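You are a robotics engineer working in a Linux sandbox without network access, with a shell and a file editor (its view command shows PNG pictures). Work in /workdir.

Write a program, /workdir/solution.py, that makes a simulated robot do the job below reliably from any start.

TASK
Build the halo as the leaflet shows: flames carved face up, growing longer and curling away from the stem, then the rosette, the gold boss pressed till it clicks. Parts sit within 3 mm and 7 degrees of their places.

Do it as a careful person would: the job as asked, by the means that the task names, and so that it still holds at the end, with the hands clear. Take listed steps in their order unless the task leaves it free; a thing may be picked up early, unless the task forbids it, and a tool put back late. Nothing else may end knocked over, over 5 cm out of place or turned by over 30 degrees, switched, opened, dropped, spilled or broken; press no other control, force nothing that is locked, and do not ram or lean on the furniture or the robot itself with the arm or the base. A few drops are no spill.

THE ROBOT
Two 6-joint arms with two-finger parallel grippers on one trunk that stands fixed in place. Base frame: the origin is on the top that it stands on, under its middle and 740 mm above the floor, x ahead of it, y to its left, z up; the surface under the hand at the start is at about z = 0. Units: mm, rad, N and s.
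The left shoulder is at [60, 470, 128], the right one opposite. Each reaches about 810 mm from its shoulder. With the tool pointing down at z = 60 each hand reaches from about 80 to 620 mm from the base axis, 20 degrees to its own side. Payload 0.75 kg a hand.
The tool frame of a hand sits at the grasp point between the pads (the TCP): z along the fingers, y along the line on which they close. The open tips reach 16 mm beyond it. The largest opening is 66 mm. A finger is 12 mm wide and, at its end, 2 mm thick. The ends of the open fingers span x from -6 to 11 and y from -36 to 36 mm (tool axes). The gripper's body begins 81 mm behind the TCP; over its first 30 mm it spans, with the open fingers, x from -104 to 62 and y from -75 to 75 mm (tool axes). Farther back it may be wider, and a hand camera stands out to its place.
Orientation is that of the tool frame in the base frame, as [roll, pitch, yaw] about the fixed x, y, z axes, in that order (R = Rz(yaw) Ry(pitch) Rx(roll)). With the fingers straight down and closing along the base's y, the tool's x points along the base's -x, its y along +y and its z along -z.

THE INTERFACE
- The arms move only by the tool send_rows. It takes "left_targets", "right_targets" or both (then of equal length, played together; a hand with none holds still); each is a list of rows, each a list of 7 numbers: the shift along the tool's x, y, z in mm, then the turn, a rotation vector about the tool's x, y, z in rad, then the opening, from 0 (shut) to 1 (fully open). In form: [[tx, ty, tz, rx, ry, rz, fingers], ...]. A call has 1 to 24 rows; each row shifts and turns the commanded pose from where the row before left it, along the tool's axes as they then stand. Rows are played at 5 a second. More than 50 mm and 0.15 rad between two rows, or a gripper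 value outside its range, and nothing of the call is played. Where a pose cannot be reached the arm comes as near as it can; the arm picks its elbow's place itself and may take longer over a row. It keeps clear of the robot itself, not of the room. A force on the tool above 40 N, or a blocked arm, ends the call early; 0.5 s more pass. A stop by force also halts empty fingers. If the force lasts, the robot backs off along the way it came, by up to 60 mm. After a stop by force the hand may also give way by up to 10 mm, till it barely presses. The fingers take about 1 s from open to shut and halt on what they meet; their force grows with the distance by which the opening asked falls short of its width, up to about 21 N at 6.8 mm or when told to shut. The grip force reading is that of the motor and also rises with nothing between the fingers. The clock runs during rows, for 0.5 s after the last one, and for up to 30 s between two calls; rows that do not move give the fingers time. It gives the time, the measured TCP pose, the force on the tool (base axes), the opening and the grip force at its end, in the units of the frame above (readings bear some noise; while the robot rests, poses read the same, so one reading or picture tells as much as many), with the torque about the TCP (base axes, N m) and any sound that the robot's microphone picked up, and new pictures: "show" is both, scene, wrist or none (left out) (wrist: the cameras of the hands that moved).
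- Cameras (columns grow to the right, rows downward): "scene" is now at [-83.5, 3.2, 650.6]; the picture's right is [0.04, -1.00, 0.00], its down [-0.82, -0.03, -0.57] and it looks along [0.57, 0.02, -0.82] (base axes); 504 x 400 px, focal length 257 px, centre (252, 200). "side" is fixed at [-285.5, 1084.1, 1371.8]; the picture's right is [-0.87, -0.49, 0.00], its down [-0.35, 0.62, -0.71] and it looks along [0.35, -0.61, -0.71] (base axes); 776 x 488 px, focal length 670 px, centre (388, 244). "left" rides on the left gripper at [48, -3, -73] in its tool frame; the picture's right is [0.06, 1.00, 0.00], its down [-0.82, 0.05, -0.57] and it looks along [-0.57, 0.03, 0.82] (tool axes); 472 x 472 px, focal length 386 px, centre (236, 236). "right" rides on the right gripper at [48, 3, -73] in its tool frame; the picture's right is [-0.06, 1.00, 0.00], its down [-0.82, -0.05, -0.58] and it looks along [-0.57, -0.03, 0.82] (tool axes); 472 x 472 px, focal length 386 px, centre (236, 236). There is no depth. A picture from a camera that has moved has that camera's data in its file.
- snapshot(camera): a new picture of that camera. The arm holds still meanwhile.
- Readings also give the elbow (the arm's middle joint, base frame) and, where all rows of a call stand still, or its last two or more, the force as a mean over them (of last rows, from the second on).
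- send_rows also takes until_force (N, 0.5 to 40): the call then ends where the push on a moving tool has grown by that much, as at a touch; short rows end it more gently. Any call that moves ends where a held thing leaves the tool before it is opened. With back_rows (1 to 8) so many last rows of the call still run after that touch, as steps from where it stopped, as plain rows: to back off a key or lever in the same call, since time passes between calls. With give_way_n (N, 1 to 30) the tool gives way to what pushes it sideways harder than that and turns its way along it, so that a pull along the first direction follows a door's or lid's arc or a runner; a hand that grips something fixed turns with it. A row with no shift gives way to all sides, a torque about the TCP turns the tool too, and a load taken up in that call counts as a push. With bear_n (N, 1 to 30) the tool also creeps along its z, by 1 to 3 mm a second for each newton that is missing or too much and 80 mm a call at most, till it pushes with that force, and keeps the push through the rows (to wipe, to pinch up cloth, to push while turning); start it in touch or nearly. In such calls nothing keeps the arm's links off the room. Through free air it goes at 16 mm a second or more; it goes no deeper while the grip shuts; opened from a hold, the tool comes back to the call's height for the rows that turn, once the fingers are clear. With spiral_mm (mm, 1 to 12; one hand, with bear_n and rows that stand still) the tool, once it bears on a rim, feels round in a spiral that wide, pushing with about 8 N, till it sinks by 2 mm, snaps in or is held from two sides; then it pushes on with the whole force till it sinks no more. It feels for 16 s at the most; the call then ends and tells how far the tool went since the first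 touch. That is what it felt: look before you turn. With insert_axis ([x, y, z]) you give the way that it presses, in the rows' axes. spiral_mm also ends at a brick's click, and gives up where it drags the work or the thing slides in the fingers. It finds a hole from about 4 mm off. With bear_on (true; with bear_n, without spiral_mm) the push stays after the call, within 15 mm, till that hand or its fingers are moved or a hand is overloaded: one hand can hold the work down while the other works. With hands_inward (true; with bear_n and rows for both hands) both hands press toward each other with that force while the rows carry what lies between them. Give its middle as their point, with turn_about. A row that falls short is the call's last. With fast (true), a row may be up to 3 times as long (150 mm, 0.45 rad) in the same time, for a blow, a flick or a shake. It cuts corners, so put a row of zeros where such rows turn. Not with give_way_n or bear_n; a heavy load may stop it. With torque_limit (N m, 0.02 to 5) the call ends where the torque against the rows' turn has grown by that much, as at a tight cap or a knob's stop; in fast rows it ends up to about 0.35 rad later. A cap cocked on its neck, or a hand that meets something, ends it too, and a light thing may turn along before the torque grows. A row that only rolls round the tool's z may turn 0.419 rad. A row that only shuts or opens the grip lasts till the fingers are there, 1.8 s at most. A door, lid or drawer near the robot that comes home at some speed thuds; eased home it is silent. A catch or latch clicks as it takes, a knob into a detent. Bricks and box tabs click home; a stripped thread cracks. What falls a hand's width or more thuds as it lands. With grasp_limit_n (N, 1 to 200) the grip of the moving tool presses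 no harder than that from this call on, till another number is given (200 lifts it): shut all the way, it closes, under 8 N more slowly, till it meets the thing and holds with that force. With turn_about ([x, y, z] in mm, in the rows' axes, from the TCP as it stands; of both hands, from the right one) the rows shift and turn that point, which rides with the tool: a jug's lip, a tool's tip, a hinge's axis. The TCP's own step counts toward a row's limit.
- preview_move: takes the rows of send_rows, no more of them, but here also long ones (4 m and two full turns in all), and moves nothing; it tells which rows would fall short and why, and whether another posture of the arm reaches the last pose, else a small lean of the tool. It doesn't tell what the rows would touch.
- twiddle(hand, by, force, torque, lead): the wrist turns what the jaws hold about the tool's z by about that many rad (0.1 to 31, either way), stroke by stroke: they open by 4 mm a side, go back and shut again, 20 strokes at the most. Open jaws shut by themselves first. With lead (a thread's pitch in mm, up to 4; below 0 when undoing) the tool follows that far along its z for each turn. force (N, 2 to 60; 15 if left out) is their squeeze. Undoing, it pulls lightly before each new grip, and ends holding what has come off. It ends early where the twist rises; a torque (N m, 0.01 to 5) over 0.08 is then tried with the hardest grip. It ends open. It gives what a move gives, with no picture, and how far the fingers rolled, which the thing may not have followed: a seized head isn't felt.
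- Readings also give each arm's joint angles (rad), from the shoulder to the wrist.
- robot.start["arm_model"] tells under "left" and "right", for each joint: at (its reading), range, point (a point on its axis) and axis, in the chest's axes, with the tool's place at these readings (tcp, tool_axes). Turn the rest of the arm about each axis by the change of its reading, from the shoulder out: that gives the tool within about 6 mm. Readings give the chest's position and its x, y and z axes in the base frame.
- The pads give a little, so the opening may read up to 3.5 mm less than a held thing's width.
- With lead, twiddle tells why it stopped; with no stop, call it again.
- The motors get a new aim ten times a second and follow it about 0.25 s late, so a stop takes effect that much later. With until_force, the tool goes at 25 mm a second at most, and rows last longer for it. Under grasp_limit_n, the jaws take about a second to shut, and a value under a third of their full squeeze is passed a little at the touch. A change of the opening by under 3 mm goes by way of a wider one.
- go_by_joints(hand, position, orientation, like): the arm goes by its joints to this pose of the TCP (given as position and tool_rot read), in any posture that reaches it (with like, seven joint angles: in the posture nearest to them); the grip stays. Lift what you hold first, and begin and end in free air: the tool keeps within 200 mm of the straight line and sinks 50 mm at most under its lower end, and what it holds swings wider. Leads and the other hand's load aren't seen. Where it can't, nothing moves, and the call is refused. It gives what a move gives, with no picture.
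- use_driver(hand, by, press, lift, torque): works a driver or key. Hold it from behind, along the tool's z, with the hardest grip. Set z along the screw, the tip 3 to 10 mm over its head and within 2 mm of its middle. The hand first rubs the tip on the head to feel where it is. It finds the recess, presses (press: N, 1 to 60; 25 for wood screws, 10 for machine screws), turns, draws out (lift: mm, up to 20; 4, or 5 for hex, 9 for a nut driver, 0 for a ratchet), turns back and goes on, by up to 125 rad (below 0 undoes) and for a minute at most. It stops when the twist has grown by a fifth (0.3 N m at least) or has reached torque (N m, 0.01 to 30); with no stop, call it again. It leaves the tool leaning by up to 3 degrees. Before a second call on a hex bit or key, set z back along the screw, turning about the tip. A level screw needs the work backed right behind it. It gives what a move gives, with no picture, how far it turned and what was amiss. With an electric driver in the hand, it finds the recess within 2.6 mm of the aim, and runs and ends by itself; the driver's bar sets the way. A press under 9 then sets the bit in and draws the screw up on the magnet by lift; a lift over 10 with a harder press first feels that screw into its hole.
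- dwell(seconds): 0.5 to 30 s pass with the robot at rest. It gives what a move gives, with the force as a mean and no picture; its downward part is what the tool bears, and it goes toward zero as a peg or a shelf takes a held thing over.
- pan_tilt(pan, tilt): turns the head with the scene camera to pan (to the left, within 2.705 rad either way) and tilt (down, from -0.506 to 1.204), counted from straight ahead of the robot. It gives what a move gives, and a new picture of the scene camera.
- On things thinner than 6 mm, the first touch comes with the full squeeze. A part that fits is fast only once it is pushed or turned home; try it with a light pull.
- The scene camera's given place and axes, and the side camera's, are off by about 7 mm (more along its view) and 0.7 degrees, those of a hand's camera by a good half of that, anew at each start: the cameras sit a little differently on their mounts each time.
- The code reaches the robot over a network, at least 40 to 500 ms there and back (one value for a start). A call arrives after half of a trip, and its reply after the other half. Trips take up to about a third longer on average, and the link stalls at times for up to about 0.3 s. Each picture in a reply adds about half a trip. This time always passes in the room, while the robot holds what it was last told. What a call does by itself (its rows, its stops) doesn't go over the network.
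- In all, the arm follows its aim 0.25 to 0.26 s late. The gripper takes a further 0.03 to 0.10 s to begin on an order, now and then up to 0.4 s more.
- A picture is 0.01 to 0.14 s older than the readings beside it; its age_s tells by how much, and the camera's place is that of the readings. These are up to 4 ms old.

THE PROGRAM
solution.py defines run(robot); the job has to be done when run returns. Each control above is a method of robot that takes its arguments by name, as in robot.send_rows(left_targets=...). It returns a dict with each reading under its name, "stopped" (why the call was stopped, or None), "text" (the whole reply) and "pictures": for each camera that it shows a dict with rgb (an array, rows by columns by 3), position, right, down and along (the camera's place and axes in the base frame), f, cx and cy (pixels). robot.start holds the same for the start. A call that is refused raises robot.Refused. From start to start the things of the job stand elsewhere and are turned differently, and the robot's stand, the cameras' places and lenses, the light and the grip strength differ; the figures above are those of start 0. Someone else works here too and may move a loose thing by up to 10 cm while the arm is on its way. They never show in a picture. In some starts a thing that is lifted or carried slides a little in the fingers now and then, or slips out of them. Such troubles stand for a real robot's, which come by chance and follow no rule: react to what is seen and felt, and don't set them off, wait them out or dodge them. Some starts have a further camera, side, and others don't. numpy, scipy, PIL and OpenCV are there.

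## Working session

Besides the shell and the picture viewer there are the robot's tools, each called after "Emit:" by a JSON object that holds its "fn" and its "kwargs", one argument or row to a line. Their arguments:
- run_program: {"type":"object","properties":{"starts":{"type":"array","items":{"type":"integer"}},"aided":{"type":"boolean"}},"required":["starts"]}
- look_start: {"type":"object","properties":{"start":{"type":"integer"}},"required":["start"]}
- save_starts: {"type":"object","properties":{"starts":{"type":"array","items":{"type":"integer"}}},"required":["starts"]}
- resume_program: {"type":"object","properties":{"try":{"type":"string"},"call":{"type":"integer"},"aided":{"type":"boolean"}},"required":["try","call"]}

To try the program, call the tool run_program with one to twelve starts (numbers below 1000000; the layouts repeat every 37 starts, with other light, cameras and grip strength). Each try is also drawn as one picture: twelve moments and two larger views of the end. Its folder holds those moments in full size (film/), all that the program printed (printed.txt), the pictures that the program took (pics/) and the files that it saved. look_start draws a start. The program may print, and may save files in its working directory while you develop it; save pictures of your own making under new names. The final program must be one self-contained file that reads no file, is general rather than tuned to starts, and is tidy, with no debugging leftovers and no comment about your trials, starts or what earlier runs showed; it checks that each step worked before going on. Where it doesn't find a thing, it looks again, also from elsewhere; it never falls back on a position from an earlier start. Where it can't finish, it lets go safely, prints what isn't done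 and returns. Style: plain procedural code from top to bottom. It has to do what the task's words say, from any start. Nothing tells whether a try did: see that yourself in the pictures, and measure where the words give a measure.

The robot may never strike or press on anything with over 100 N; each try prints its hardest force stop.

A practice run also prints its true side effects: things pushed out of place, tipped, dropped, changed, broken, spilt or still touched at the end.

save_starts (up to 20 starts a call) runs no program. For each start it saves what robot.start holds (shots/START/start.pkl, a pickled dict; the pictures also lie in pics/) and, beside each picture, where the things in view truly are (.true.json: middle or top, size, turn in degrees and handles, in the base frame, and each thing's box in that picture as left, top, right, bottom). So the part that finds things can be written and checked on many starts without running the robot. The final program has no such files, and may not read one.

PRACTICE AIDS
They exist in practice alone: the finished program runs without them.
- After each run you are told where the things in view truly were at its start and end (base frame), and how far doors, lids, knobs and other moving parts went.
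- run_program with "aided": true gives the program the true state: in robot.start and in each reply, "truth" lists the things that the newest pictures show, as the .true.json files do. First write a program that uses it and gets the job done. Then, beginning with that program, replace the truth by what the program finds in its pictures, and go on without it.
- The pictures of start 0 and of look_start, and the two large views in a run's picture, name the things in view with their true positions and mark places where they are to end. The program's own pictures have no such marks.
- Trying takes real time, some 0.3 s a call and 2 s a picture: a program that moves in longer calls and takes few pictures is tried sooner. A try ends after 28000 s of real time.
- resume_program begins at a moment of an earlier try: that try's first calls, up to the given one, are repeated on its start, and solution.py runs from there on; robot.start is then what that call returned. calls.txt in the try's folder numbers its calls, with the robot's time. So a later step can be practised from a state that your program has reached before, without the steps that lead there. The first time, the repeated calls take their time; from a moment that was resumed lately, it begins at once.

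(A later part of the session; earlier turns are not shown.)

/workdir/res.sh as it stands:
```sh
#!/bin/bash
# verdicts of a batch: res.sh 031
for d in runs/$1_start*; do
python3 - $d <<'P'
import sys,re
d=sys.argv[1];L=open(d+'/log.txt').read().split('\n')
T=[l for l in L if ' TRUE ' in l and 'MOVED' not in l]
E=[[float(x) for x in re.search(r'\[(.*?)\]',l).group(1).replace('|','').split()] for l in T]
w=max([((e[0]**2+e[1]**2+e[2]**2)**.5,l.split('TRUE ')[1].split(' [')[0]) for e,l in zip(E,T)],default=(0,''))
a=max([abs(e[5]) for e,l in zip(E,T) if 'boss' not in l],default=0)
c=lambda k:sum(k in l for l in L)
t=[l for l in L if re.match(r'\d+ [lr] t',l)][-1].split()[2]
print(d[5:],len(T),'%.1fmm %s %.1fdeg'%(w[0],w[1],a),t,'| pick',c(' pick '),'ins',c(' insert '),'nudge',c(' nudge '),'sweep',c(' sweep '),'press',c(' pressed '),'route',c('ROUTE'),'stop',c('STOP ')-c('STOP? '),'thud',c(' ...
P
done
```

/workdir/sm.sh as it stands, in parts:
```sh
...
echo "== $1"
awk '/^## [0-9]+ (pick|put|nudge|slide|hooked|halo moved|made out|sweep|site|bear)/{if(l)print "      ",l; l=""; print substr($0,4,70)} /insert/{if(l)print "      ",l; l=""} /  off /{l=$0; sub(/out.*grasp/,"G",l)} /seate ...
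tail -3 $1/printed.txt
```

Emit:
{"fn": "run_program", "kwargs": {
  "starts": [118,119,120,121,122,123],
  "aided": true
}}

```text
start 118: the program ran to its end; ended at 1780 s after 495 calls; force stops 0; side effects: none; picture: runs/039_start118/film.png
truly, at the start (base frame, mm): halo disc middle [332.0, 51.0, 19.0], turned -87.0 degrees; crown flame middle [163.0, -38.0, 8.0], turned -141.0 degrees; left long flame middle [214.0, 286.0, 8.0], turned 171.0 degrees; right long flame middle [328.0, -159.0, 8.0], turned 101.0 degrees; left medium flame middle [455.0, 397.0, 8.0], turned -177.0 degrees; right medium flame middle [101.0, 71.0, 8.0], turned -69.0 degrees; left short flame middle [419.0, -357.0, 8.0], turned -171.0 degrees; right short flame middle [221.0, 392.0, 8.0], turned -165.0 degrees; left tiny flame middle [347.0, 217.0, 8.0], turned -47.0 degrees; right tiny flame middle [167.0, -189.0, 8.0], turned 166.0 degrees; lotus rosette middle [317.0, -307.0, 7.0], turned 11.0 degrees; gold boss middle [163.0, 114.0, 9.0], turned 92.0 degrees; halo leaflet middle [576.0, -44.0, 133.0], turned -91.0 degrees
truly, at the end (base frame, mm): halo disc middle [226.0, 23.0, 19.0], turned 142.0 degrees; crown flame middle [149.0, -75.0, 8.0], turned -128.0 degrees; left long flame middle [203.0, -89.0, 8.0], turned -92.0 degrees; right long flame middle [123.0, -27.0, 8.0], turned -163.0 degrees; left medium flame middle [256.0, -69.0, 8.0], turned -57.0 degrees; right medium flame middle [128.0, 29.0, 8.0], turned 161.0 degrees; left short flame middle [285.0, -25.0, 8.0], turned -20.0 degrees; right short flame middle [163.0, 68.0, 8.0], turned 125.0 degrees; left tiny flame middle [282.0, 23.0, 8.0], turned 16.0 degrees; right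 tiny flame middle [211.0, 77.0, 8.0], turned 89.0 degrees; lotus rosette middle [210.0, 3.0, 23.0], turned 52.0 degrees; gold boss middle [210.0, 3.0, 38.0], turned 112.0 degrees; bud finial middle [240.0, 450.0, 21.0], turned -90.0 degrees; lantern roof middle [365.0, 545.0, 32.0], turned -90.0 degrees; battery candle middle [240.0, 650.0, 31.0], turned -90.0 degrees; lantern base middle [335.0, 790.0, 20.0], turned -90.0 degrees
The halo is built and the boss has clicked.

start 119: the program ran to its end; ended at 2283 s after 635 calls; force stops 0; side effects: none; picture: runs/039_start119/film.png
truly, at the start (base frame, mm): halo disc middle [174.0, -110.0, 19.0], turned -162.0 degrees; crown flame middle [549.0, -288.0, 8.0], turned -35.0 degrees; left long flame middle [421.0, 44.0, 8.0], turned 169.0 degrees; right long flame middle [326.0, -245.0, 8.0], turned -174.0 degrees; left medium flame middle [281.0, 125.0, 8.0], turned -25.0 degrees; right medium flame middle [375.0, -51.0, 8.0], turned -32.0 degrees; left short flame middle [234.0, -277.0, 8.0], turned 8.0 degrees; right short flame middle [386.0, 220.0, 8.0], turned -128.0 degrees; left tiny flame middle [509.0, 302.0, 8.0], turned -125.0 degrees; right tiny flame middle [263.0, -351.0, 8.0], turned -46.0 degrees; lotus rosette middle [431.0, -154.0, 7.0], turned 150.0 degrees; gold boss middle [189.0, 77.0, 9.0], turned -105.0 degrees; halo leaflet middle [616.0, -16.0, 133.0], turned -89.0 degrees
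truly, at the end (base frame, mm): halo disc middle [217.0, -30.0, 19.0], turned 32.0 degrees; crown flame middle [151.0, 76.0, 8.0], turned 122.0 degrees; left long flame middle [120.0, 30.0, 8.0], turned 158.0 degrees; right long flame middle [206.0, 84.0, 8.0], turned 86.0 degrees; left medium flame middle [119.0, -27.0, 8.0], turned -165.0 degrees; right medium flame middle [257.0, 59.0, 8.0], turned 50.0 degrees; left short flame middle [151.0, -68.0, 8.0], turned -129.0 degrees; right short flame middle [281.0, 13.0, 8.0], turned 13.0 degrees; left tiny flame middle [197.0, -82.0, 8.0], turned -93.0 degrees; right tiny flame middle [273.0, -35.0, 8.0], turned -23.0 degrees; lotus rosette middle [203.0, -8.0, 23.0], turned 168.0 degrees; gold boss middle [203.0, -8.0, 38.0], turned -97.0 degrees; bud finial middle [240.0, 450.0, 21.0], turned -90.0 degrees; lantern roof middle [365.0, 545.0, 32.0], turned -90.0 degrees; battery candle middle [240.0, 650.0, 31.0], turned -90.0 degrees; lantern base middle [335.0, 790.0, 20.0], turned -90.0 degrees
The halo is built and the boss has clicked.

start 120: the program ran to its end; ended at 1759 s after 471 calls; force stops 0; side effects: none; picture: runs/039_start120/film.png
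truly, at the start (base frame, mm): halo disc middle [185.0, -23.0, 19.0], turned 82.0 degrees; crown flame middle [137.0, -314.0, 8.0], turned 121.0 degrees; left long flame middle [117.0, 306.0, 8.0], turned 116.0 degrees; right long flame middle [390.0, -32.0, 8.0], turned 1.0 degrees; left medium flame middle [431.0, 74.0, 8.0], turned 28.0 degrees; right medium flame middle [277.0, 149.0, 8.0], turned -126.0 degrees; left short flame middle [467.0, -418.0, 8.0], turned 67.0 degrees; right short flame middle [129.0, 186.0, 8.0], turned -44.0 degrees; left tiny flame middle [421.0, 332.0, 8.0], turned -51.0 degrees; right tiny flame middle [327.0, -240.0, 8.0], turned 94.0 degrees; lotus rosette middle [409.0, -250.0, 7.0], turned 86.0 degrees; gold boss middle [343.0, 81.0, 9.0], turned 86.0 degrees; lantern roof middle [365.0, 545.0, 32.0], turned -90.0 degrees; bud finial middle [240.0, 450.0, 21.0], turned -90.0 degrees; battery candle middle [240.0, 650.0, 31.0], turned -90.0 degrees; lantern base middle [335.0, 790.0, 20.0], turned -90.0 degrees
truly, at the end (base frame, mm): halo disc middle [184.0, -8.0, 19.0], turned -73.0 degrees; crown flame middle [302.0, 30.0, 8.0], turned 18.0 degrees; left long flame middle [266.0, 71.0, 8.0], turned 54.0 degrees; right long flame middle [296.0, -26.0, 8.0], turned -18.0 degrees; left medium flame middle [211.0, 86.0, 8.0], turned 90.0 degrees; right medium flame middle [259.0, -69.0, 8.0], turned -55.0 degrees; left short flame middle [163.0, 66.0, 8.0], turned 125.0 degrees; right short flame middle [208.0, -80.0, 8.0], turned -91.0 degrees; left tiny flame middle [138.0, 25.0, 8.0], turned 160.0 degrees; right tiny flame middle [165.0, -60.0, 8.0], turned -127.0 degrees; lotus rosette middle [208.0, 0.0, 23.0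], turned 153.0 degrees; gold boss middle [208.0, 0.0, 38.0], turned 13.0 degrees; bud finial middle [240.0, 450.0, 21.0], turned -90.0 degrees; lantern roof middle [365.0, 545.0, 32.0], turned -90.0 degrees; battery candle middle [240.0, 650.0, 31.0], turned -90.0 degrees; lantern base middle [335.0, 790.0, 20.0], turned -90.0 degrees
The halo is built and the boss has clicked.

start 121: the program ran to its end; ended at 1579 s after 458 calls; force stops 0; side effects: none; picture: runs/039_start121/film.png
truly, at the start (base frame, mm): halo disc middle [322.0, 62.0, 19.0], turned -102.0 degrees; crown flame middle [419.0, -426.0, 8.0], turned 176.0 degrees; left long flame middle [159.0, 82.0, 8.0], turned -109.0 degrees; right long flame middle [384.0, -144.0, 8.0], turned 104.0 degrees; left medium flame middle [302.0, 247.0, 8.0], turned 173.0 degrees; right medium flame middle [170.0, 215.0, 8.0], turned -178.0 degrees; left short flame middle [395.0, -321.0, 8.0], turned 97.0 degrees; right short flame middle [157.0, 311.0, 8.0], turned -68.0 degrees; left tiny flame middle [568.0, 238.0, 8.0], turned -158.0 degrees; right tiny flame middle [300.0, -187.0, 8.0], turned -41.0 degrees; lotus rosette middle [317.0, -325.0, 7.0], turned -69.0 degrees; gold boss middle [216.0, -131.0, 9.0], turned -126.0 degrees; halo leaflet middle [552.0, -60.0, 133.0], turned -86.0 degrees
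truly, at the end (base frame, mm): halo disc middle [218.0, -20.0, 19.0], turned 36.0 degrees; crown flame middle [145.0, 81.0, 8.0], turned 125.0 degrees; left long flame middle [117.0, 33.0, 8.0], turned 161.0 degrees; right long flame middle [199.0, 93.0, 8.0], turned 89.0 degrees; left medium flame middle [121.0, -24.0, 8.0], turned -162.0 degrees; right medium flame middle [251.0, 72.0, 8.0], turned 53.0 degrees; left short flame middle [155.0, -63.0, 8.0], turned -126.0 degrees; right short flame middle [278.0, 27.0, 8.0], turned 18.0 degrees; left tiny flame middle [202.0, -73.0, 8.0], turned -90.0 degrees; right tiny flame middle [274.0, -20.0, 8.0], turned -18.0 degrees; lotus rosette middle [203.0, 1.0, 23.0], turned -53.0 degrees; gold boss middle [203.0, 1.0, 38.0], turned -133.0 degrees; bud finial middle [240.0, 450.0, 21.0], turned -90.0 degrees; lantern roof middle [365.0, 545.0, 32.0], turned -90.0 degrees; battery candle middle [240.0, 650.0, 31.0], turned -90.0 degrees; lantern base middle [335.0, 790.0, 20.0], turned -90.0 degrees
The halo is built and the boss has clicked.

start 122: the program ran to its end; ended at 1628 s after 464 calls; force stops 0; side effects: none; picture: runs/039_start122/film.png
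truly, at the start (base frame, mm): halo disc middle [390.0, -2.0, 19.0], turned -102.0 degrees; crown flame middle [292.0, -476.0, 8.0], turned 174.0 degrees; left long flame middle [385.0, 183.0, 8.0], turned 135.0 degrees; right long flame middle [148.0, -67.0, 8.0], turned -35.0 degrees; left medium flame middle [572.0, 267.0, 8.0], turned -45.0 degrees; right medium flame middle [364.0, 373.0, 8.0], turned 175.0 degrees; left short flame middle [350.0, -192.0, 8.0], turned -100.0 degrees; right short flame middle [487.0, 326.0, 8.0], turned -82.0 degrees; left tiny flame middle [362.0, 303.0, 8.0], turned 89.0 degrees; right tiny flame middle [250.0, -146.0, 8.0], turned 63.0 degrees; lotus rosette middle [81.0, -213.0, 7.0], turned 144.0 degrees; gold boss middle [239.0, 98.0, 9.0], turned -104.0 degrees; halo leaflet middle [609.0, -7.0, 133.0], turned -90.0 degrees; bud finial middle [240.0, 450.0, 21.0], turned -90.0 degrees
truly, at the end (base frame, mm): halo disc middle [204.0, -25.0, 19.0], turned -1.0 degrees; crown flame middle [206.0, 99.0, 8.0], turned 89.0 degrees; left long flame middle [155.0, 78.0, 8.0], turned 125.0 degrees; right long flame middle [256.0, 77.0, 8.0], turned 53.0 degrees; left medium flame middle [124.0, 31.0, 8.0], turned 161.0 degrees; right medium flame middle [286.0, 28.0, 8.0], turned 17.0 degrees; left short flame middle [128.0, -21.0, 8.0], turned -163.0 degrees; right short flame middle [281.0, -24.0, 8.0], turned -19.0 degrees; left tiny flame middle [159.0, -58.0, 8.0], turned -126.0 degrees; right tiny flame middle [249.0, -59.0, 8.0], turned -55.0 degrees; lotus rosette middle [205.0, 1.0, 23.0], turned 135.0 degrees; gold boss middle [205.0, 1.0, 38.0], turned -167.0 degrees; bud finial middle [240.0, 450.0, 21.0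], turned -90.0 degrees; lantern roof middle [365.0, 545.0, 32.0], turned -90.0 degrees; battery candle middle [240.0, 650.0, 31.0], turned -90.0 degrees; lantern base middle [335.0, 790.0, 20.0], turned -90.0 degrees
The halo is built and the boss has clicked.

start 123: the program ran to its end; ended at 1475 s after 423 calls; force stops 0; side effects: none; picture: runs/039_start123/film.png
truly, at the start (base frame, mm): halo disc middle [334.0, -51.0, 19.0], turned -29.0 degrees; crown flame middle [196.0, -348.0, 8.0], turned 9.0 degrees; left long flame middle [119.0, 67.0, 8.0], turned 148.0 degrees; right long flame middle [131.0, -55.0, 8.0], turned 44.0 degrees; left medium flame middle [288.0, 156.0, 8.0], turned 100.0 degrees; right medium flame middle [225.0, 237.0, 8.0], turned -10.0 degrees; left short flame middle [33.0, -108.0, 8.0], turned -169.0 degrees; right short flame middle [126.0, 198.0, 8.0], turned -15.0 degrees; left tiny flame middle [513.0, 249.0, 8.0], turned -20.0 degrees; right tiny flame middle [184.0, -168.0, 8.0], turned -24.0 degrees; lotus rosette middle [310.0, -270.0, 7.0], turned -40.0 degrees; gold boss middle [388.0, 106.0, 9.0], turned 50.0 degrees; halo leaflet middle [569.0, -60.0, 133.0], turned -90.0 degrees; bud finial middle [190.0, 400.0, 21.0], turned -90.0 degrees
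truly, at the end (base frame, mm): halo disc middle [202.0, -9.0, 19.0], turned -70.0 degrees; crown flame middle [319.0, 33.0, 8.0], turned 20.0 degrees; left long flame middle [281.0, 73.0, 8.0], turned 56.0 degrees; right long flame middle [316.0, -23.0, 8.0], turned -17.0 degrees; left medium flame middle [226.0, 85.0, 8.0], turned 92.0 degrees; right medium flame middle [280.0, -67.0, 8.0], turned -53.0 degrees; left short flame middle [179.0, 64.0, 8.0], turned 128.0 degrees; right short flame middle [230.0, -80.0, 8.0], turned -88.0 degrees; left tiny flame middle [155.0, 22.0, 8.0], turned 164.0 degrees; right tiny flame middle [185.0, -63.0, 8.0], turned -124.0 degrees; lotus rosette middle [227.0, 0.0, 23.0], turned 20.0 degrees; gold boss middle [226.0, 0.0, 38.0], turned 37.0 degrees; lantern roof middle [315.0, 495.0, 32.0], turned -90.0 degrees; bud finial middle [190.0, 400.0, 21.0], turned -90.0 degrees; battery candle middle [190.0, 600.0, 31.0], turned -90.0 degrees; lantern base middle [285.0, 740.0, 20.0], turned -90.0 degrees
The halo is built and the boss has clicked.
```

```bash
cd /workdir; bash res.sh 039; for d in runs/039*; do echo $d $(grep -c "SHOVE" $d/log.txt) $(grep -c "slide halo" $d/log.txt); done; r=runs/039_start119; grep "^##" $r/log.txt | grep -v "TRUE\|seated\|saved\|straighten\|insert\|pressed\|bear" | cut -c1-120 | head -70; r=$(ls -d runs/039* | head -1); grep -h -A9 "stroke" runs/039*/log.txt | grep -v miss | head -24 | cut -c1-110
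```

```text
039_start118 11 1.3mm left short flame 1.0deg t1780 | pick 21 ins 13 nudge 1 sweep 1 press 8 route 0 stop -1 thud 0 pop 0 [] The halo is built and the boss has clicked.
039_start119 11 1.0mm left short flame 1.0deg t2282 | pick 26 ins 29 nudge 1 sweep 0 press 0 route 0 stop -1 thud 0 pop 0 [] The halo is built and the boss has clicked.
039_start120 11 1.4mm crown flame 1.0deg t1759 | pick 20 ins 14 nudge 1 sweep 0 press 3 route 0 stop 0 thud 0 pop 0 [] The halo is built and the boss has clicked.
039_start121 11 1.2mm right tiny flame 1.0deg t1579 | pick 22 ins 11 nudge 0 sweep 0 press 5 route 0 stop -1 thud 0 pop 0 [] The halo is built and the boss has clicked.
039_start122 11 1.0mm right tiny flame 1.0deg t1627 | pick 21 ins 11 nudge 1 sweep 1 press 3 route 0 stop -1 thud 0 pop 0 [] The halo is built and the boss has clicked.
039_start123 11 1.1mm left long flame 1.0deg t1474 | pick 19 ins 12 nudge 0 sweep 0 press 3 route 0 stop -1 thud 0 pop 0 [] The halo is built and the boss has clicked.
runs/039_start118 2 2
runs/039_start119 2 2
runs/039_start120 2 2
runs/039_start121 2 2
runs/039_start122 2 2
runs/039_start123 2 2
## 22 drift [0.0 0.0 0.0 | 0.0 0.0 0.0]
## 36 site [200.0 0.0 0.0 | 0.0 0.0 123.0]
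## 38 pick boss left [-0.0 -3.5 19.5 | -0.0 -0.0 -90.0]
## 44 pick disc right [-3.0 1.7 36.0 | 0.0 0.0 150.0]
## 50 put disc right [200.0 0.0 0.0 | 0.0 0.0 123.0]
## 77 drift [0.0 0.0 0.0 | 0.0 0.0 0.0]
## 78 SHOVE [284.8 60.1 0.0 | 0.0 0.0 129.4]
## 78 pick disc left [-3.0 1.7 36.0 | 0.0 0.0 150.0]
## 87 halo moved [73.4 58.5 0.0 | 0.0 0.0 143.2]
## 89 nudge left medium flame
## 89 stroke left [275.9 128.5  14. ] [-15.3  37.    0. ]
## 99 slide halo left
## 99 pick disc left [-3.5 0.0 36.0 | 0.0 0.0 180.0]
## 110 pick crown flame right [24.3 -2.2 20.6 | 7.8 34.3 -2.4]
## 116 put crown flame right [367.0 -339.7 0.0 | 0.0 0.0 23.0]
## 122 pick crown flame right [16.0 0.0 18.5 | 0.0 0.0 0.0]
## 137 put crown flame right [369.8 -338.9 0.0 | 0.0 0.0 23.0]
## 146 pick crown flame right [16.0 0.0 18.5 | 0.0 0.0 0.0]
## 159 put crown flame right [371.4 -338.1 0.0 | 0.0 0.0 23.5]
## 168 pick crown flame right [16.0 0.0 18.5 | 0.0 0.0 0.0]
## 185 put crown flame right [374.4 -339.3 0.0 | 0.0 0.0 24.8]
## 194 pick crown flame right [16.0 0.0 18.5 | 0.0 0.0 0.0]
## 210 put crown flame right [376.4 -339.5 0.0 | 0.0 0.0 25.7]
## 219 pick crown flame right [16.0 0.0 18.5 | 0.0 0.0 0.0]
## 234 put crown flame right [377.9 -337.1 0.0 | 0.0 0.0 26.5]
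## 243 pick crown flame right [16.0 0.0 18.5 | 0.0 0.0 0.0]
## 261 put crown flame right [378.6 -337.2 0.0 | 0.0 0.0 27.0]
## 270 pick crown flame right [16.0 0.0 18.5 | 0.0 0.0 0.0]
## 297 pick left long flame left [16.0 -1.2 18.5 | 0.0 0.0 0.0]
## 322 pick right long flame right [16.0 1.2 18.5 | 0.0 0.0 0.0]
## 339 put right long flame right [357.9 -236.7 0.0 | -0.0 -0.0 -173.6]
## 349 pick right long flame right [16.0 1.2 18.5 | 0.0 0.0 0.0]
## 367 put right long flame right [360.1 -237.0 0.0 | -0.0 -0.0 -173.8]
## 377 pick right long flame right [16.0 1.2 18.5 | 0.0 0.0 0.0]
## 413 pick left medium flame left [16.0 -1.2 18.5 | 0.0 0.0 0.0]
## 444 pick right medium flame right [16.0 1.2 18.5 | 0.0 0.0 0.0]
## 461 SHOVE [303.0 -23.0 -1.3 | 0.0 0.0 121.3]
## 461 pick disc right [1.8 -3.0 36.0 | 0.0 0.0 -60.0]
## 470 halo moved [93.4 -17.8 1.3 | 0.0 0.0 0.0]
## 472 slide halo right
## 472 pick disc right [1.8 -3.0 36.0 | 0.0 0.0 -60.0]
## 481 pick left short flame right [16.0 -1.2 18.5 | 0.0 0.0 0.0]
## 506 pick right short flame left [16.0 1.2 18.5 | 0.0 0.0 0.0]
## 530 pick left tiny flame left [13.8 -1.2 18.5 | 0.0 0.0 0.0]
## 551 pick right tiny flame right [13.8 1.2 18.5 | 0.0 0.0 0.0]
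## 575 pick rosette right [3.2 1.3 18.5 | 0.0 0.0 22.5]
## 598 pick boss left [-0.0 -3.5 19.5 | -0.0 -0.0 -90.0]
## 634 END real 2239 s cpu 233 s
## 96 stroke left [166.3 111.1  14. ] [-40.   0.   0.]
97 l t379 [166.  111.2  38.7] F [1.1, -1.3, 4.3] op 0.0    
98 l t382 [166.3 111.   16.8] F [1.1, -3.8, 8.5] op 0.0    
99 l t383 [166.3 111.   16.8] F [1.0, -0.1, 10.7] op 0.0    
100 l t384 [166.3 111.   16.8] F [0.9, 1.1, 17.3] op 0.0    
101 l t388 [126.6 109.7  16.2] F [1.0, -6.2, 0.1] op 0.0    
--
## 89 stroke left [275.9 128.5  14. ] [-15.3  37.    0. ]
90 l t366 [275.6 128.   38. ] F [1.0, -1.3, 3.1] op 0.0    
91 l t368 [276.4 128.7  16.9] F [0.5, -0.5, 9.1] op 0.0    
92 l t369 [276.7 128.4  17. ] F [-5.7, 10.0, 5.6] op 0.0    
93 l t371 [276.9 128.2  16.8] F [0.9, 0.4, 16.2] op 0.0    
94 l t374 [261.1 162.6  16.6] F [4.7, -8.2, 2.9] op 0.0    
--
## 155 stroke left [318.3 199.5  14. ] [15.3 37.   0. ]
156 l t600 [318.7 200.3  38.6] F [0.4, -0.5, 4.9] op 0.0    
157 l t603 [318.1 200.3  17.1] F [1.1, -0.8, 4.8] op 0.0    
158 l t604 [318.4 199.4  15.8] F [-6.9, 6.9, 1.8] op 0.0    
159 l t606 [318.9 198.8  15.7] F [1.4, -1.1, 14.6] op 0.0    
160 l t609 [332.1 229.7  15.9] F [4.4, -8.4, 3.9] op 0.0    
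--
## 95 stroke right [ 249.9 -146.4   14. ] [-40.   0.   0.]
96 r t369 [ 249.2 -146.7   37.6] F [0.0, 0.6, 2.9] op 0.0    
97 r t372 [ 249.2 -146.5   16.6] F [0.3, 1.2, 3.3] op 0.0    
```

```bash
cd /workdir; r=runs/039_start119; awk -v a=122 -v b=297 '/^[0-9]+ /{n=$1} n>=a&&n<=b' $r/log.txt | grep "off \|##\|hold \|  disc" | sed 's/out.*grasp/g/' | cut -c1-130 | head -130
```

```text
## 122 pick crown flame right [16.0 0.0 18.5 | 0.0 0.0 0.0]
   hold 192 0.98 [0.9 4.6 -0.4 | -0.2 0.0 -1.5] vs grasp [1.8 0.9 0.7 | -0.3 0.3 -1.6]
## 127 insert crown flame right
   hold 176 1.0 [0.3 -0.5 -0.2 | 0.3 -0.2 1.7] vs grasp [2.0 0.4 0.5 | -0.0 0.1 0.1]
   off 0 L [0.7 0.8 19.3 | 0.0 -0.0 0.0] g [2.0 0.4 0.5 | -0.0 0.1 0.1]
   off 1 P [-3.1 -0.7 15.8 | -0.2 0.8 -0.3] g [2.0 0.5 0.8 | -0.0 0.8 0.0]
   off 2 L [-1.8 -1.4 15.9 | 0.2 0.7 -0.1] g [2.0 0.4 1.1 | -0.0 1.6 0.2]
   off 3 L [-2.3 -1.3 16.0 | 0.2 2.3 0.3] g [1.8 0.3 1.8 | 0.0 3.7 0.5]
   off 4 L [-0.8 -1.8 16.3 | 0.1 5.8 0.5] g [1.6 -0.0 3.8 | -0.1 9.4 1.4]
   off 5 P [-0.2 -1.0 16.4 | 0.3 11.7 1.6] g [1.8 -0.7 8.0 | 0.2 21.2 3.3]
## 136 insert crown flame right
   hold 159 0.96 [0.1 0.1 -0.2 | 0.2 -0.5 -0.2] vs grasp [1.8 -0.6 7.8 | 0.4 20.7 3.0]
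## 137 put crown flame right [369.8 -338.9 0.0 | 0.0 0.0 23.0]
   hold 183 0.97 [-0.1 0.0 0.1 | -0.0 0.1 -0.0] vs grasp [1.7 -0.6 7.9 | 0.4 20.8 3.0]
   disc 563 0.86 [-1.8 -1.2 -0.9 | -0.6 -0.9 -0.1]
## 146 pick crown flame right [16.0 0.0 18.5 | 0.0 0.0 0.0]
   hold 200 1.0 [0.6 1.3 -0.4 | -0.0 0.5 -0.2] vs grasp [0.4 0.7 0.4 | 0.0 0.7 -0.2]
## 150 insert crown flame right
   hold 183 1.0 [0.1 -0.0 -0.2 | 0.1 -0.2 -0.1] vs grasp [0.5 0.6 0.2 | 0.1 0.5 -0.3]
   off 0 L [1.7 -0.5 21.7 | -0.3 -0.4 0.2] g [0.5 0.6 0.2 | 0.1 0.5 -0.3]
   off 1 L [0.5 0.2 20.9 | -0.2 -0.1 0.0] g [0.5 0.6 0.2 | 0.1 0.5 -0.3]
   off 2 P [-2.4 -0.6 15.5 | -0.3 0.9 0.3] g [0.5 0.6 0.7 | -0.0 1.8 -0.2]
   off 3 L [-2.2 -1.6 16.1 | -0.0 6.0 1.2] g [0.2 0.2 2.7 | -0.0 7.7 0.9]
   off 4 L [-1.3 -0.9 16.3 | 0.0 8.7 1.8] g [0.1 -0.4 5.7 | -0.0 16.2 2.6]
## 158 insert crown flame right
   hold 155 0.92 [-0.3 -0.0 0.7 | 0.0 0.6 0.1] vs grasp [0.1 -0.4 6.5 | -0.0 16.9 2.7]
## 159 put crown flame right [371.4 -338.1 0.0 | 0.0 0.0 23.5]
   hold 186 0.93 [-0.1 0.1 0.1 | 0.1 0.2 0.1] vs grasp [-0.0 -0.4 6.6 | 0.1 17.1 2.7]
   disc 554 0.85 [-1.4 -1.3 -0.5 | -0.4 -0.6 -0.1]
## 168 pick crown flame right [16.0 0.0 18.5 | 0.0 0.0 0.0]
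   hold 193 0.96 [0.3 0.9 0.0 | -0.1 0.1 -0.1] vs grasp [0.3 0.5 0.1 | -0.2 0.4 -0.0]
## 172 insert crown flame right
   hold 184 1.0 [0.1 0.0 -0.2 | 0.2 -0.1 -0.0] vs grasp [0.4 0.6 -0.1 | 0.1 0.3 -0.0]
   off 0 L [0.7 -0.6 22.4 | -0.3 -0.2 0.1] g [0.4 0.6 -0.1 | 0.1 0.3 -0.0]
   off 1 P [-3.4 0.9 16.0 | 0.0 0.3 -0.2] g [0.4 0.6 0.0 | 0.1 0.6 -0.1]
   off 2 L [-2.3 1.0 16.2 | 0.2 0.0 0.1] g [0.4 0.6 0.0 | 0.1 0.6 -0.0]
   off 3 L [-1.0 -1.0 18.4 | -0.3 -0.1 0.0] g [0.4 0.6 0.1 | 0.1 0.7 -0.0]
   off 4 L [1.8 0.8 18.7 | 0.1 -0.2 -0.2] g [0.4 0.6 0.1 | 0.1 0.7 -0.0]
   off 5 L [1.8 0.1 18.6 | -0.1 -0.2 0.1] g [0.4 0.6 0.1 | 0.1 0.7 -0.0]
   off 6 L [1.3 0.6 17.9 | 0.0 -0.2 0.1] g [0.4 0.6 0.1 | 0.1 0.7 -0.0]
   off 7 P [-2.2 -1.3 15.8 | -0.4 2.6 0.7] g [0.2 0.4 1.0 | -0.0 3.3 0.5]
   off 8 L [-2.4 -1.3 16.7 | 0.2 11.5 2.0] g [-0.0 -0.3 4.9 | -0.1 14.5 2.3]
## 184 insert crown flame right
   hold 155 0.91 [-0.1 -0.1 0.5 | 0.1 0.4 0.1] vs grasp [0.0 -0.3 5.4 | -0.0 14.9 2.4]
## 185 put crown flame right [374.4 -339.3 0.0 | 0.0 0.0 24.8]
   hold 186 0.92 [-0.2 0.1 0.3 | 0.3 0.4 0.2] vs grasp [-0.1 -0.2 5.8 | 0.3 15.3 2.5]
   disc 564 0.86 [-1.1 -1.5 -0.9 | -0.4 -0.9 -0.1]
## 194 pick crown flame right [16.0 0.0 18.5 | 0.0 0.0 0.0]
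   hold 186 0.93 [0.8 -0.6 -0.5 | -0.3 0.0 0.7] vs grasp [1.0 0.2 0.4 | -0.2 0.2 0.7]
## 198 insert crown flame right
   hold 170 0.94 [0.7 0.0 -0.9 | 0.2 -0.3 -0.1] vs grasp [1.7 0.2 -0.5 | 0.1 -0.0 0.7]
   off 0 L [0.3 -0.3 21.8 | -0.1 -0.3 -0.2] g [1.7 0.2 -0.5 | 0.1 -0.0 0.7]
   off 1 P [-2.0 -1.6 16.6 | -0.6 -0.4 0.2] g [1.7 0.2 -0.5 | -0.0 -0.1 0.8]
   off 2 L [-2.0 -1.3 20.5 | -0.2 -0.2 0.1] g [1.7 0.2 -0.5 | -0.0 -0.1 0.8]
   off 3 L [0.3 -0.0 20.7 | -0.1 0.1 -0.0] g [1.7 0.2 -0.5 | -0.0 -0.1 0.8]
   off 4 P [-1.1 -1.4 15.2 | -0.4 -0.0 -0.3] g [1.7 0.2 -0.4 | -0.0 0.1 0.8]
   off 5 P [-0.3 -2.1 14.8 | -0.5 0.4 0.1] g [1.6 0.2 -0.2 | -0.0 0.7 0.8]
   off 6 P [0.4 -2.2 15.7 | -0.5 11.7 1.4] g [1.2 -0.5 3.9 | -0.2 12.6 2.5]
   hold 136 0.73 [-1.0 -0.2 4.5 | 0.5 9.4 0.9] vs grasp [1.2 -0.7 8.6 | 0.2 22.0 3.4]
   off 7 L [-0.3 0.0 13.9 | 0.9 9.7 0.4] g [1.2 -0.7 8.6 | 0.2 22.0 3.4]
## 209 insert crown flame right
   hold 163 0.95 [0.1 0.0 -0.4 | 0.4 -0.5 -0.0] vs grasp [1.2 -0.6 8.1 | 0.6 21.5 3.3]
## 210 put crown flame right [376.4 -339.5 0.0 | 0.0 0.0 25.7]
   hold 183 0.97 [-0.1 0.0 0.1 | -0.0 0.0 -0.0] vs grasp [1.1 -0.6 8.3 | 0.6 21.6 3.2]
   disc 553 0.84 [-1.8 -1.2 -0.7 | -0.2 -0.8 -0.2]
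## 219 pick crown flame right [16.0 0.0 18.5 | 0.0 0.0 0.0]
   hold 199 1.0 [0.4 1.8 -0.4 | 0.1 0.2 -0.1] vs grasp [0.6 0.6 0.6 | -0.0 0.3 -0.0]
## 223 insert crown flame right
   hold 175 0.95 [0.7 0.0 -0.9 | 0.2 -0.4 -0.1] vs grasp [1.3 0.6 -0.3 | 0.1 -0.1 -0.1]
   off 0 L [-0.2 -0.8 20.0 | -0.2 -0.1 -0.2] g [1.3 0.6 -0.3 | 0.1 -0.1 -0.1]
   off 1 P [-2.4 0.5 15.4 | -0.1 -0.0 -0.2] g [1.3 0.5 -0.3 | 0.1 -0.1 -0.1]
   off 2 L [-1.4 -0.1 16.4 | -0.1 -0.2 0.0] g [1.3 0.5 -0.2 | 0.1 -0.0 -0.1]
   off 3 P [-1.2 -0.0 14.7 | -0.2 -0.2 0.1] g [1.3 0.5 -0.2 | 0.1 0.1 -0.0]
   off 4 P [-1.1 -0.1 14.8 | -0.3 0.7 0.3] g [1.2 0.5 0.1 | 0.1 1.0 0.1]
   off 5 P [-0.0 -0.4 15.8 | 0.0 11.4 1.9] g [0.8 -0.2 4.1 | 0.1 12.5 2.0]
   hold 137 0.72 [-1.1 -0.3 4.2 | 0.7 8.7 1.0] vs grasp [0.7 -0.5 8.5 | 0.7 21.2 3.0]
   off 6 P [-1.1 0.6 14.2 | 1.1 9.0 0.8] g [0.7 -0.5 8.5 | 0.7 21.2 3.0]
## 233 insert crown flame right
   hold 158 0.95 [0.0 -0.0 -0.2 | -0.1 -0.2 0.1] vs grasp [0.6 -0.6 8.3 | 0.7 21.1 3.1]
## 234 put crown flame right [377.9 -337.1 0.0 | 0.0 0.0 26.5]
   hold 185 0.98 [1.9 -0.5 -0.0 | -0.1 0.1 1.0] vs grasp [2.5 -0.9 7.6 | 0.7 21.2 4.1]
   disc 571 0.87 [-1.9 -1.3 -0.8 | -0.4 -0.9 -0.1]
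## 243 pick crown flame right [16.0 0.0 18.5 | 0.0 0.0 0.0]
   hold 194 0.96 [0.8 1.4 -0.4 | -0.2 0.2 -0.3] vs grasp [-0.4 0.7 0.2 | -0.1 0.6 -0.2]
## 247 insert crown flame right
   hold 179 0.98 [0.1 -0.1 -0.3 | -0.2 0.1 -0.1] vs grasp [-0.2 0.6 -0.1 | -0.3 0.7 -0.3]
   off 0 L [2.1 0.1 21.1 | -0.5 -0.4 0.0] g [-0.2 0.6 -0.1 | -0.3 0.7 -0.3]
   off 1 L [1.4 0.4 20.8 | -0.3 -0.3 0.0] g [-0.2 0.6 -0.1 | -0.3 0.7 -0.3]
   off 2 L [-0.4 0.1 20.3 | -0.1 -0.0 0.0] g [-0.2 0.6 -0.1 | -0.3 0.7 -0.3]
   off 3 P [-3.3 -0.3 15.4 | -0.4 0.0 -0.2] g [-0.2 0.6 -0.1 | -0.5 0.7 -0.4]
   off 4 L [-1.6 -1.0 18.0 | -0.2 -0.3 0.1] g [-0.2 0.6 -0.1 | -0.4 0.8 -0.3]
   off 5 L [-0.2 0.1 18.1 | 0.0 -0.1 -0.2] g [-0.2 0.6 -0.1 | -0.4 0.8 -0.3]
   off 6 P [-3.2 -0.5 15.5 | -0.2 0.1 -0.2] g [-0.2 0.6 -0.0 | -0.4 0.8 -0.3]
   off 7 L [-1.8 0.1 16.9 | 0.2 -0.1 -0.0] g [-0.2 0.6 -0.0 | -0.4 0.9 -0.3]
   off 8 P [-1.4 -1.9 15.5 | -0.1 1.7 0.1] g [-0.3 0.6 0.6 | -0.1 2.8 -0.3]
   off 9 L [-0.7 -1.9 16.3 | 0.2 12.3 1.6] g [-0.6 0.1 4.8 | 0.0 14.7 1.2]
## 260 insert crown flame right
   hold 152 0.89 [-0.8 0.1 0.3 | -0.2 -0.2 -0.1] vs grasp [-1.3 0.1 5.3 | -0.2 14.4 1.1]
## 261 put crown flame right [378.6 -337.2 0.0 | 0.0 0.0 27.0]
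   hold 196 0.93 [-0.1 0.0 0.2 | 0.0 -0.1 0.0] vs grasp [-1.4 0.2 5.5 | -0.1 14.3 1.2]
   disc 571 0.87 [-1.1 -1.6 -1.0 | -0.6 -0.8 -0.1]
## 270 pick crown flame right [16.0 0.0 18.5 | 0.0 0.0 0.0]
   hold 184 0.92 [0.5 0.5 -0.2 | -0.1 0.3 0.2] vs grasp [0.6 0.4 0.3 | -0.1 0.3 0.3]
## 274 insert crown flame right
   hold 174 0.95 [0.7 0.0 -0.9 | 0.3 -0.3 -0.0] vs grasp [1.3 0.4 -0.6 | 0.2 0.0 0.2]
   off 0 L [1.2 0.3 22.2 | -0.2 -0.3 0.2] g [1.3 0.4 -0.6 | 0.2 0.0 0.2]
   off 1 L [0.9 -0.2 20.1 | -0.4 -0.3 0.1] g [1.3 0.4 -0.6 | 0.2 0.0 0.2]
   off 2 P [-3.1 0.7 15.2 | -0.3 -0.0 -0.0] g [1.3 0.4 -0.5 | 0.1 0.1 0.3]
   off 3 L [-2.2 -0.1 17.5 | -0.2 -0.4 0.4] g [1.4 0.4 -0.6 | 0.1 -0.2 0.4]
   off 4 L [-0.7 0.2 20.3 | -0.0 0.0 -0.3] g [1.4 0.4 -0.6 | 0.1 -0.2 0.4]
   off 5 P [-2.7 -0.6 15.2 | -0.1 0.1 -0.3] g [1.4 0.4 -0.5 | 0.1 -0.0 0.4]
   off 6 L [-2.3 -0.9 16.3 | -0.1 0.2 0.1] g [1.4 0.4 -0.5 | 0.1 0.1 0.4]
   off 7 L [-0.7 -1.3 16.1 | -0.3 -0.1 -0.2] g [1.4 0.4 -0.5 | 0.1 0.1 0.4]
   off 8 P [-1.6 0.3 15.7 | 0.1 7.4 0.8] g [1.0 -0.0 2.1 | 0.2 7.5 1.4]
   off 9 P [0.4 0.1 10.3 | 0.3 7.5 0.4] g [0.9 -0.4 4.7 | 0.0 14.8 2.7]
   hold 120 0.61 [-0.3 -0.2 1.9 | 0.8 2.7 0.4] vs grasp [1.1 -0.6 6.6 | 0.8 17.6 3.0]
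   off 10 P [0.3 -0.1 3.9 | 0.5 2.9 0.1] g [1.1 -0.6 6.6 | 0.8 17.6 3.0]
   hold 122 0.62 [0.1 0.1 -0.3 | 0.2 -0.4 -0.1] vs grasp [1.1 -0.5 6.3 | 0.9 17.2 2.9]
   off 11 P [0.7 -0.3 3.1 | -0.2 -0.9 -0.3] g [1.1 -0.5 6.3 | 0.9 17.2 2.9]
   hold 122 0.62 [-1.3 0.3 0.7 | -1.2 0.3 -0.3] vs grasp [0.0 -0.3 7.4 | -0.3 17.4 2.7]
   off 12 P [-0.7 0.1 3.9 | -1.6 -0.1 -0.6] g [0.0 -0.3 7.4 | -0.3 17.4 2.7]
   hold 123 0.62 [1.3 -0.2 -0.8 | 1.3 -0.5 0.3] vs grasp [1.0 -0.5 6.3 | 1.0 17.0 2.8]
   off 13 P [0.7 -0.1 3.1 | 0.9 -0.8 0.3] g [1.0 -0.5 6.3 | 1.0 17.0 2.8]
   hold 122 0.62 [-1.5 0.2 0.7 | -1.6 0.2 -0.3] vs grasp [-0.3 -0.3 7.4 | -0.6 17.2 2.7]
   off 14 P [-1.1 0.2 4.0 | -2.2 -0.5 -0.2] g [-0.3 -0.3 7.4 | -0.6 17.2 2.7]
   hold 121 0.61 [0.3 0.0 -0.1 | -0.1 0.1 -0.0] vs grasp [0.0 -0.3 7.3 | -0.7 17.2 2.7]
   off 15 P [-0.7 0.2 4.0 | -0.8 -0.3 0.2] g [0.0 -0.3 7.3 | -0.7 17.2 2.7]
## 292 straighten [-1.2 5.5 1.0 | 0.0 0.0 -2.7]
## 295 seated crown flame 170 0.99 [0.5 0.1 0.7 | 0.1 1.4 0.0]
## 295 saved crown flame done
```

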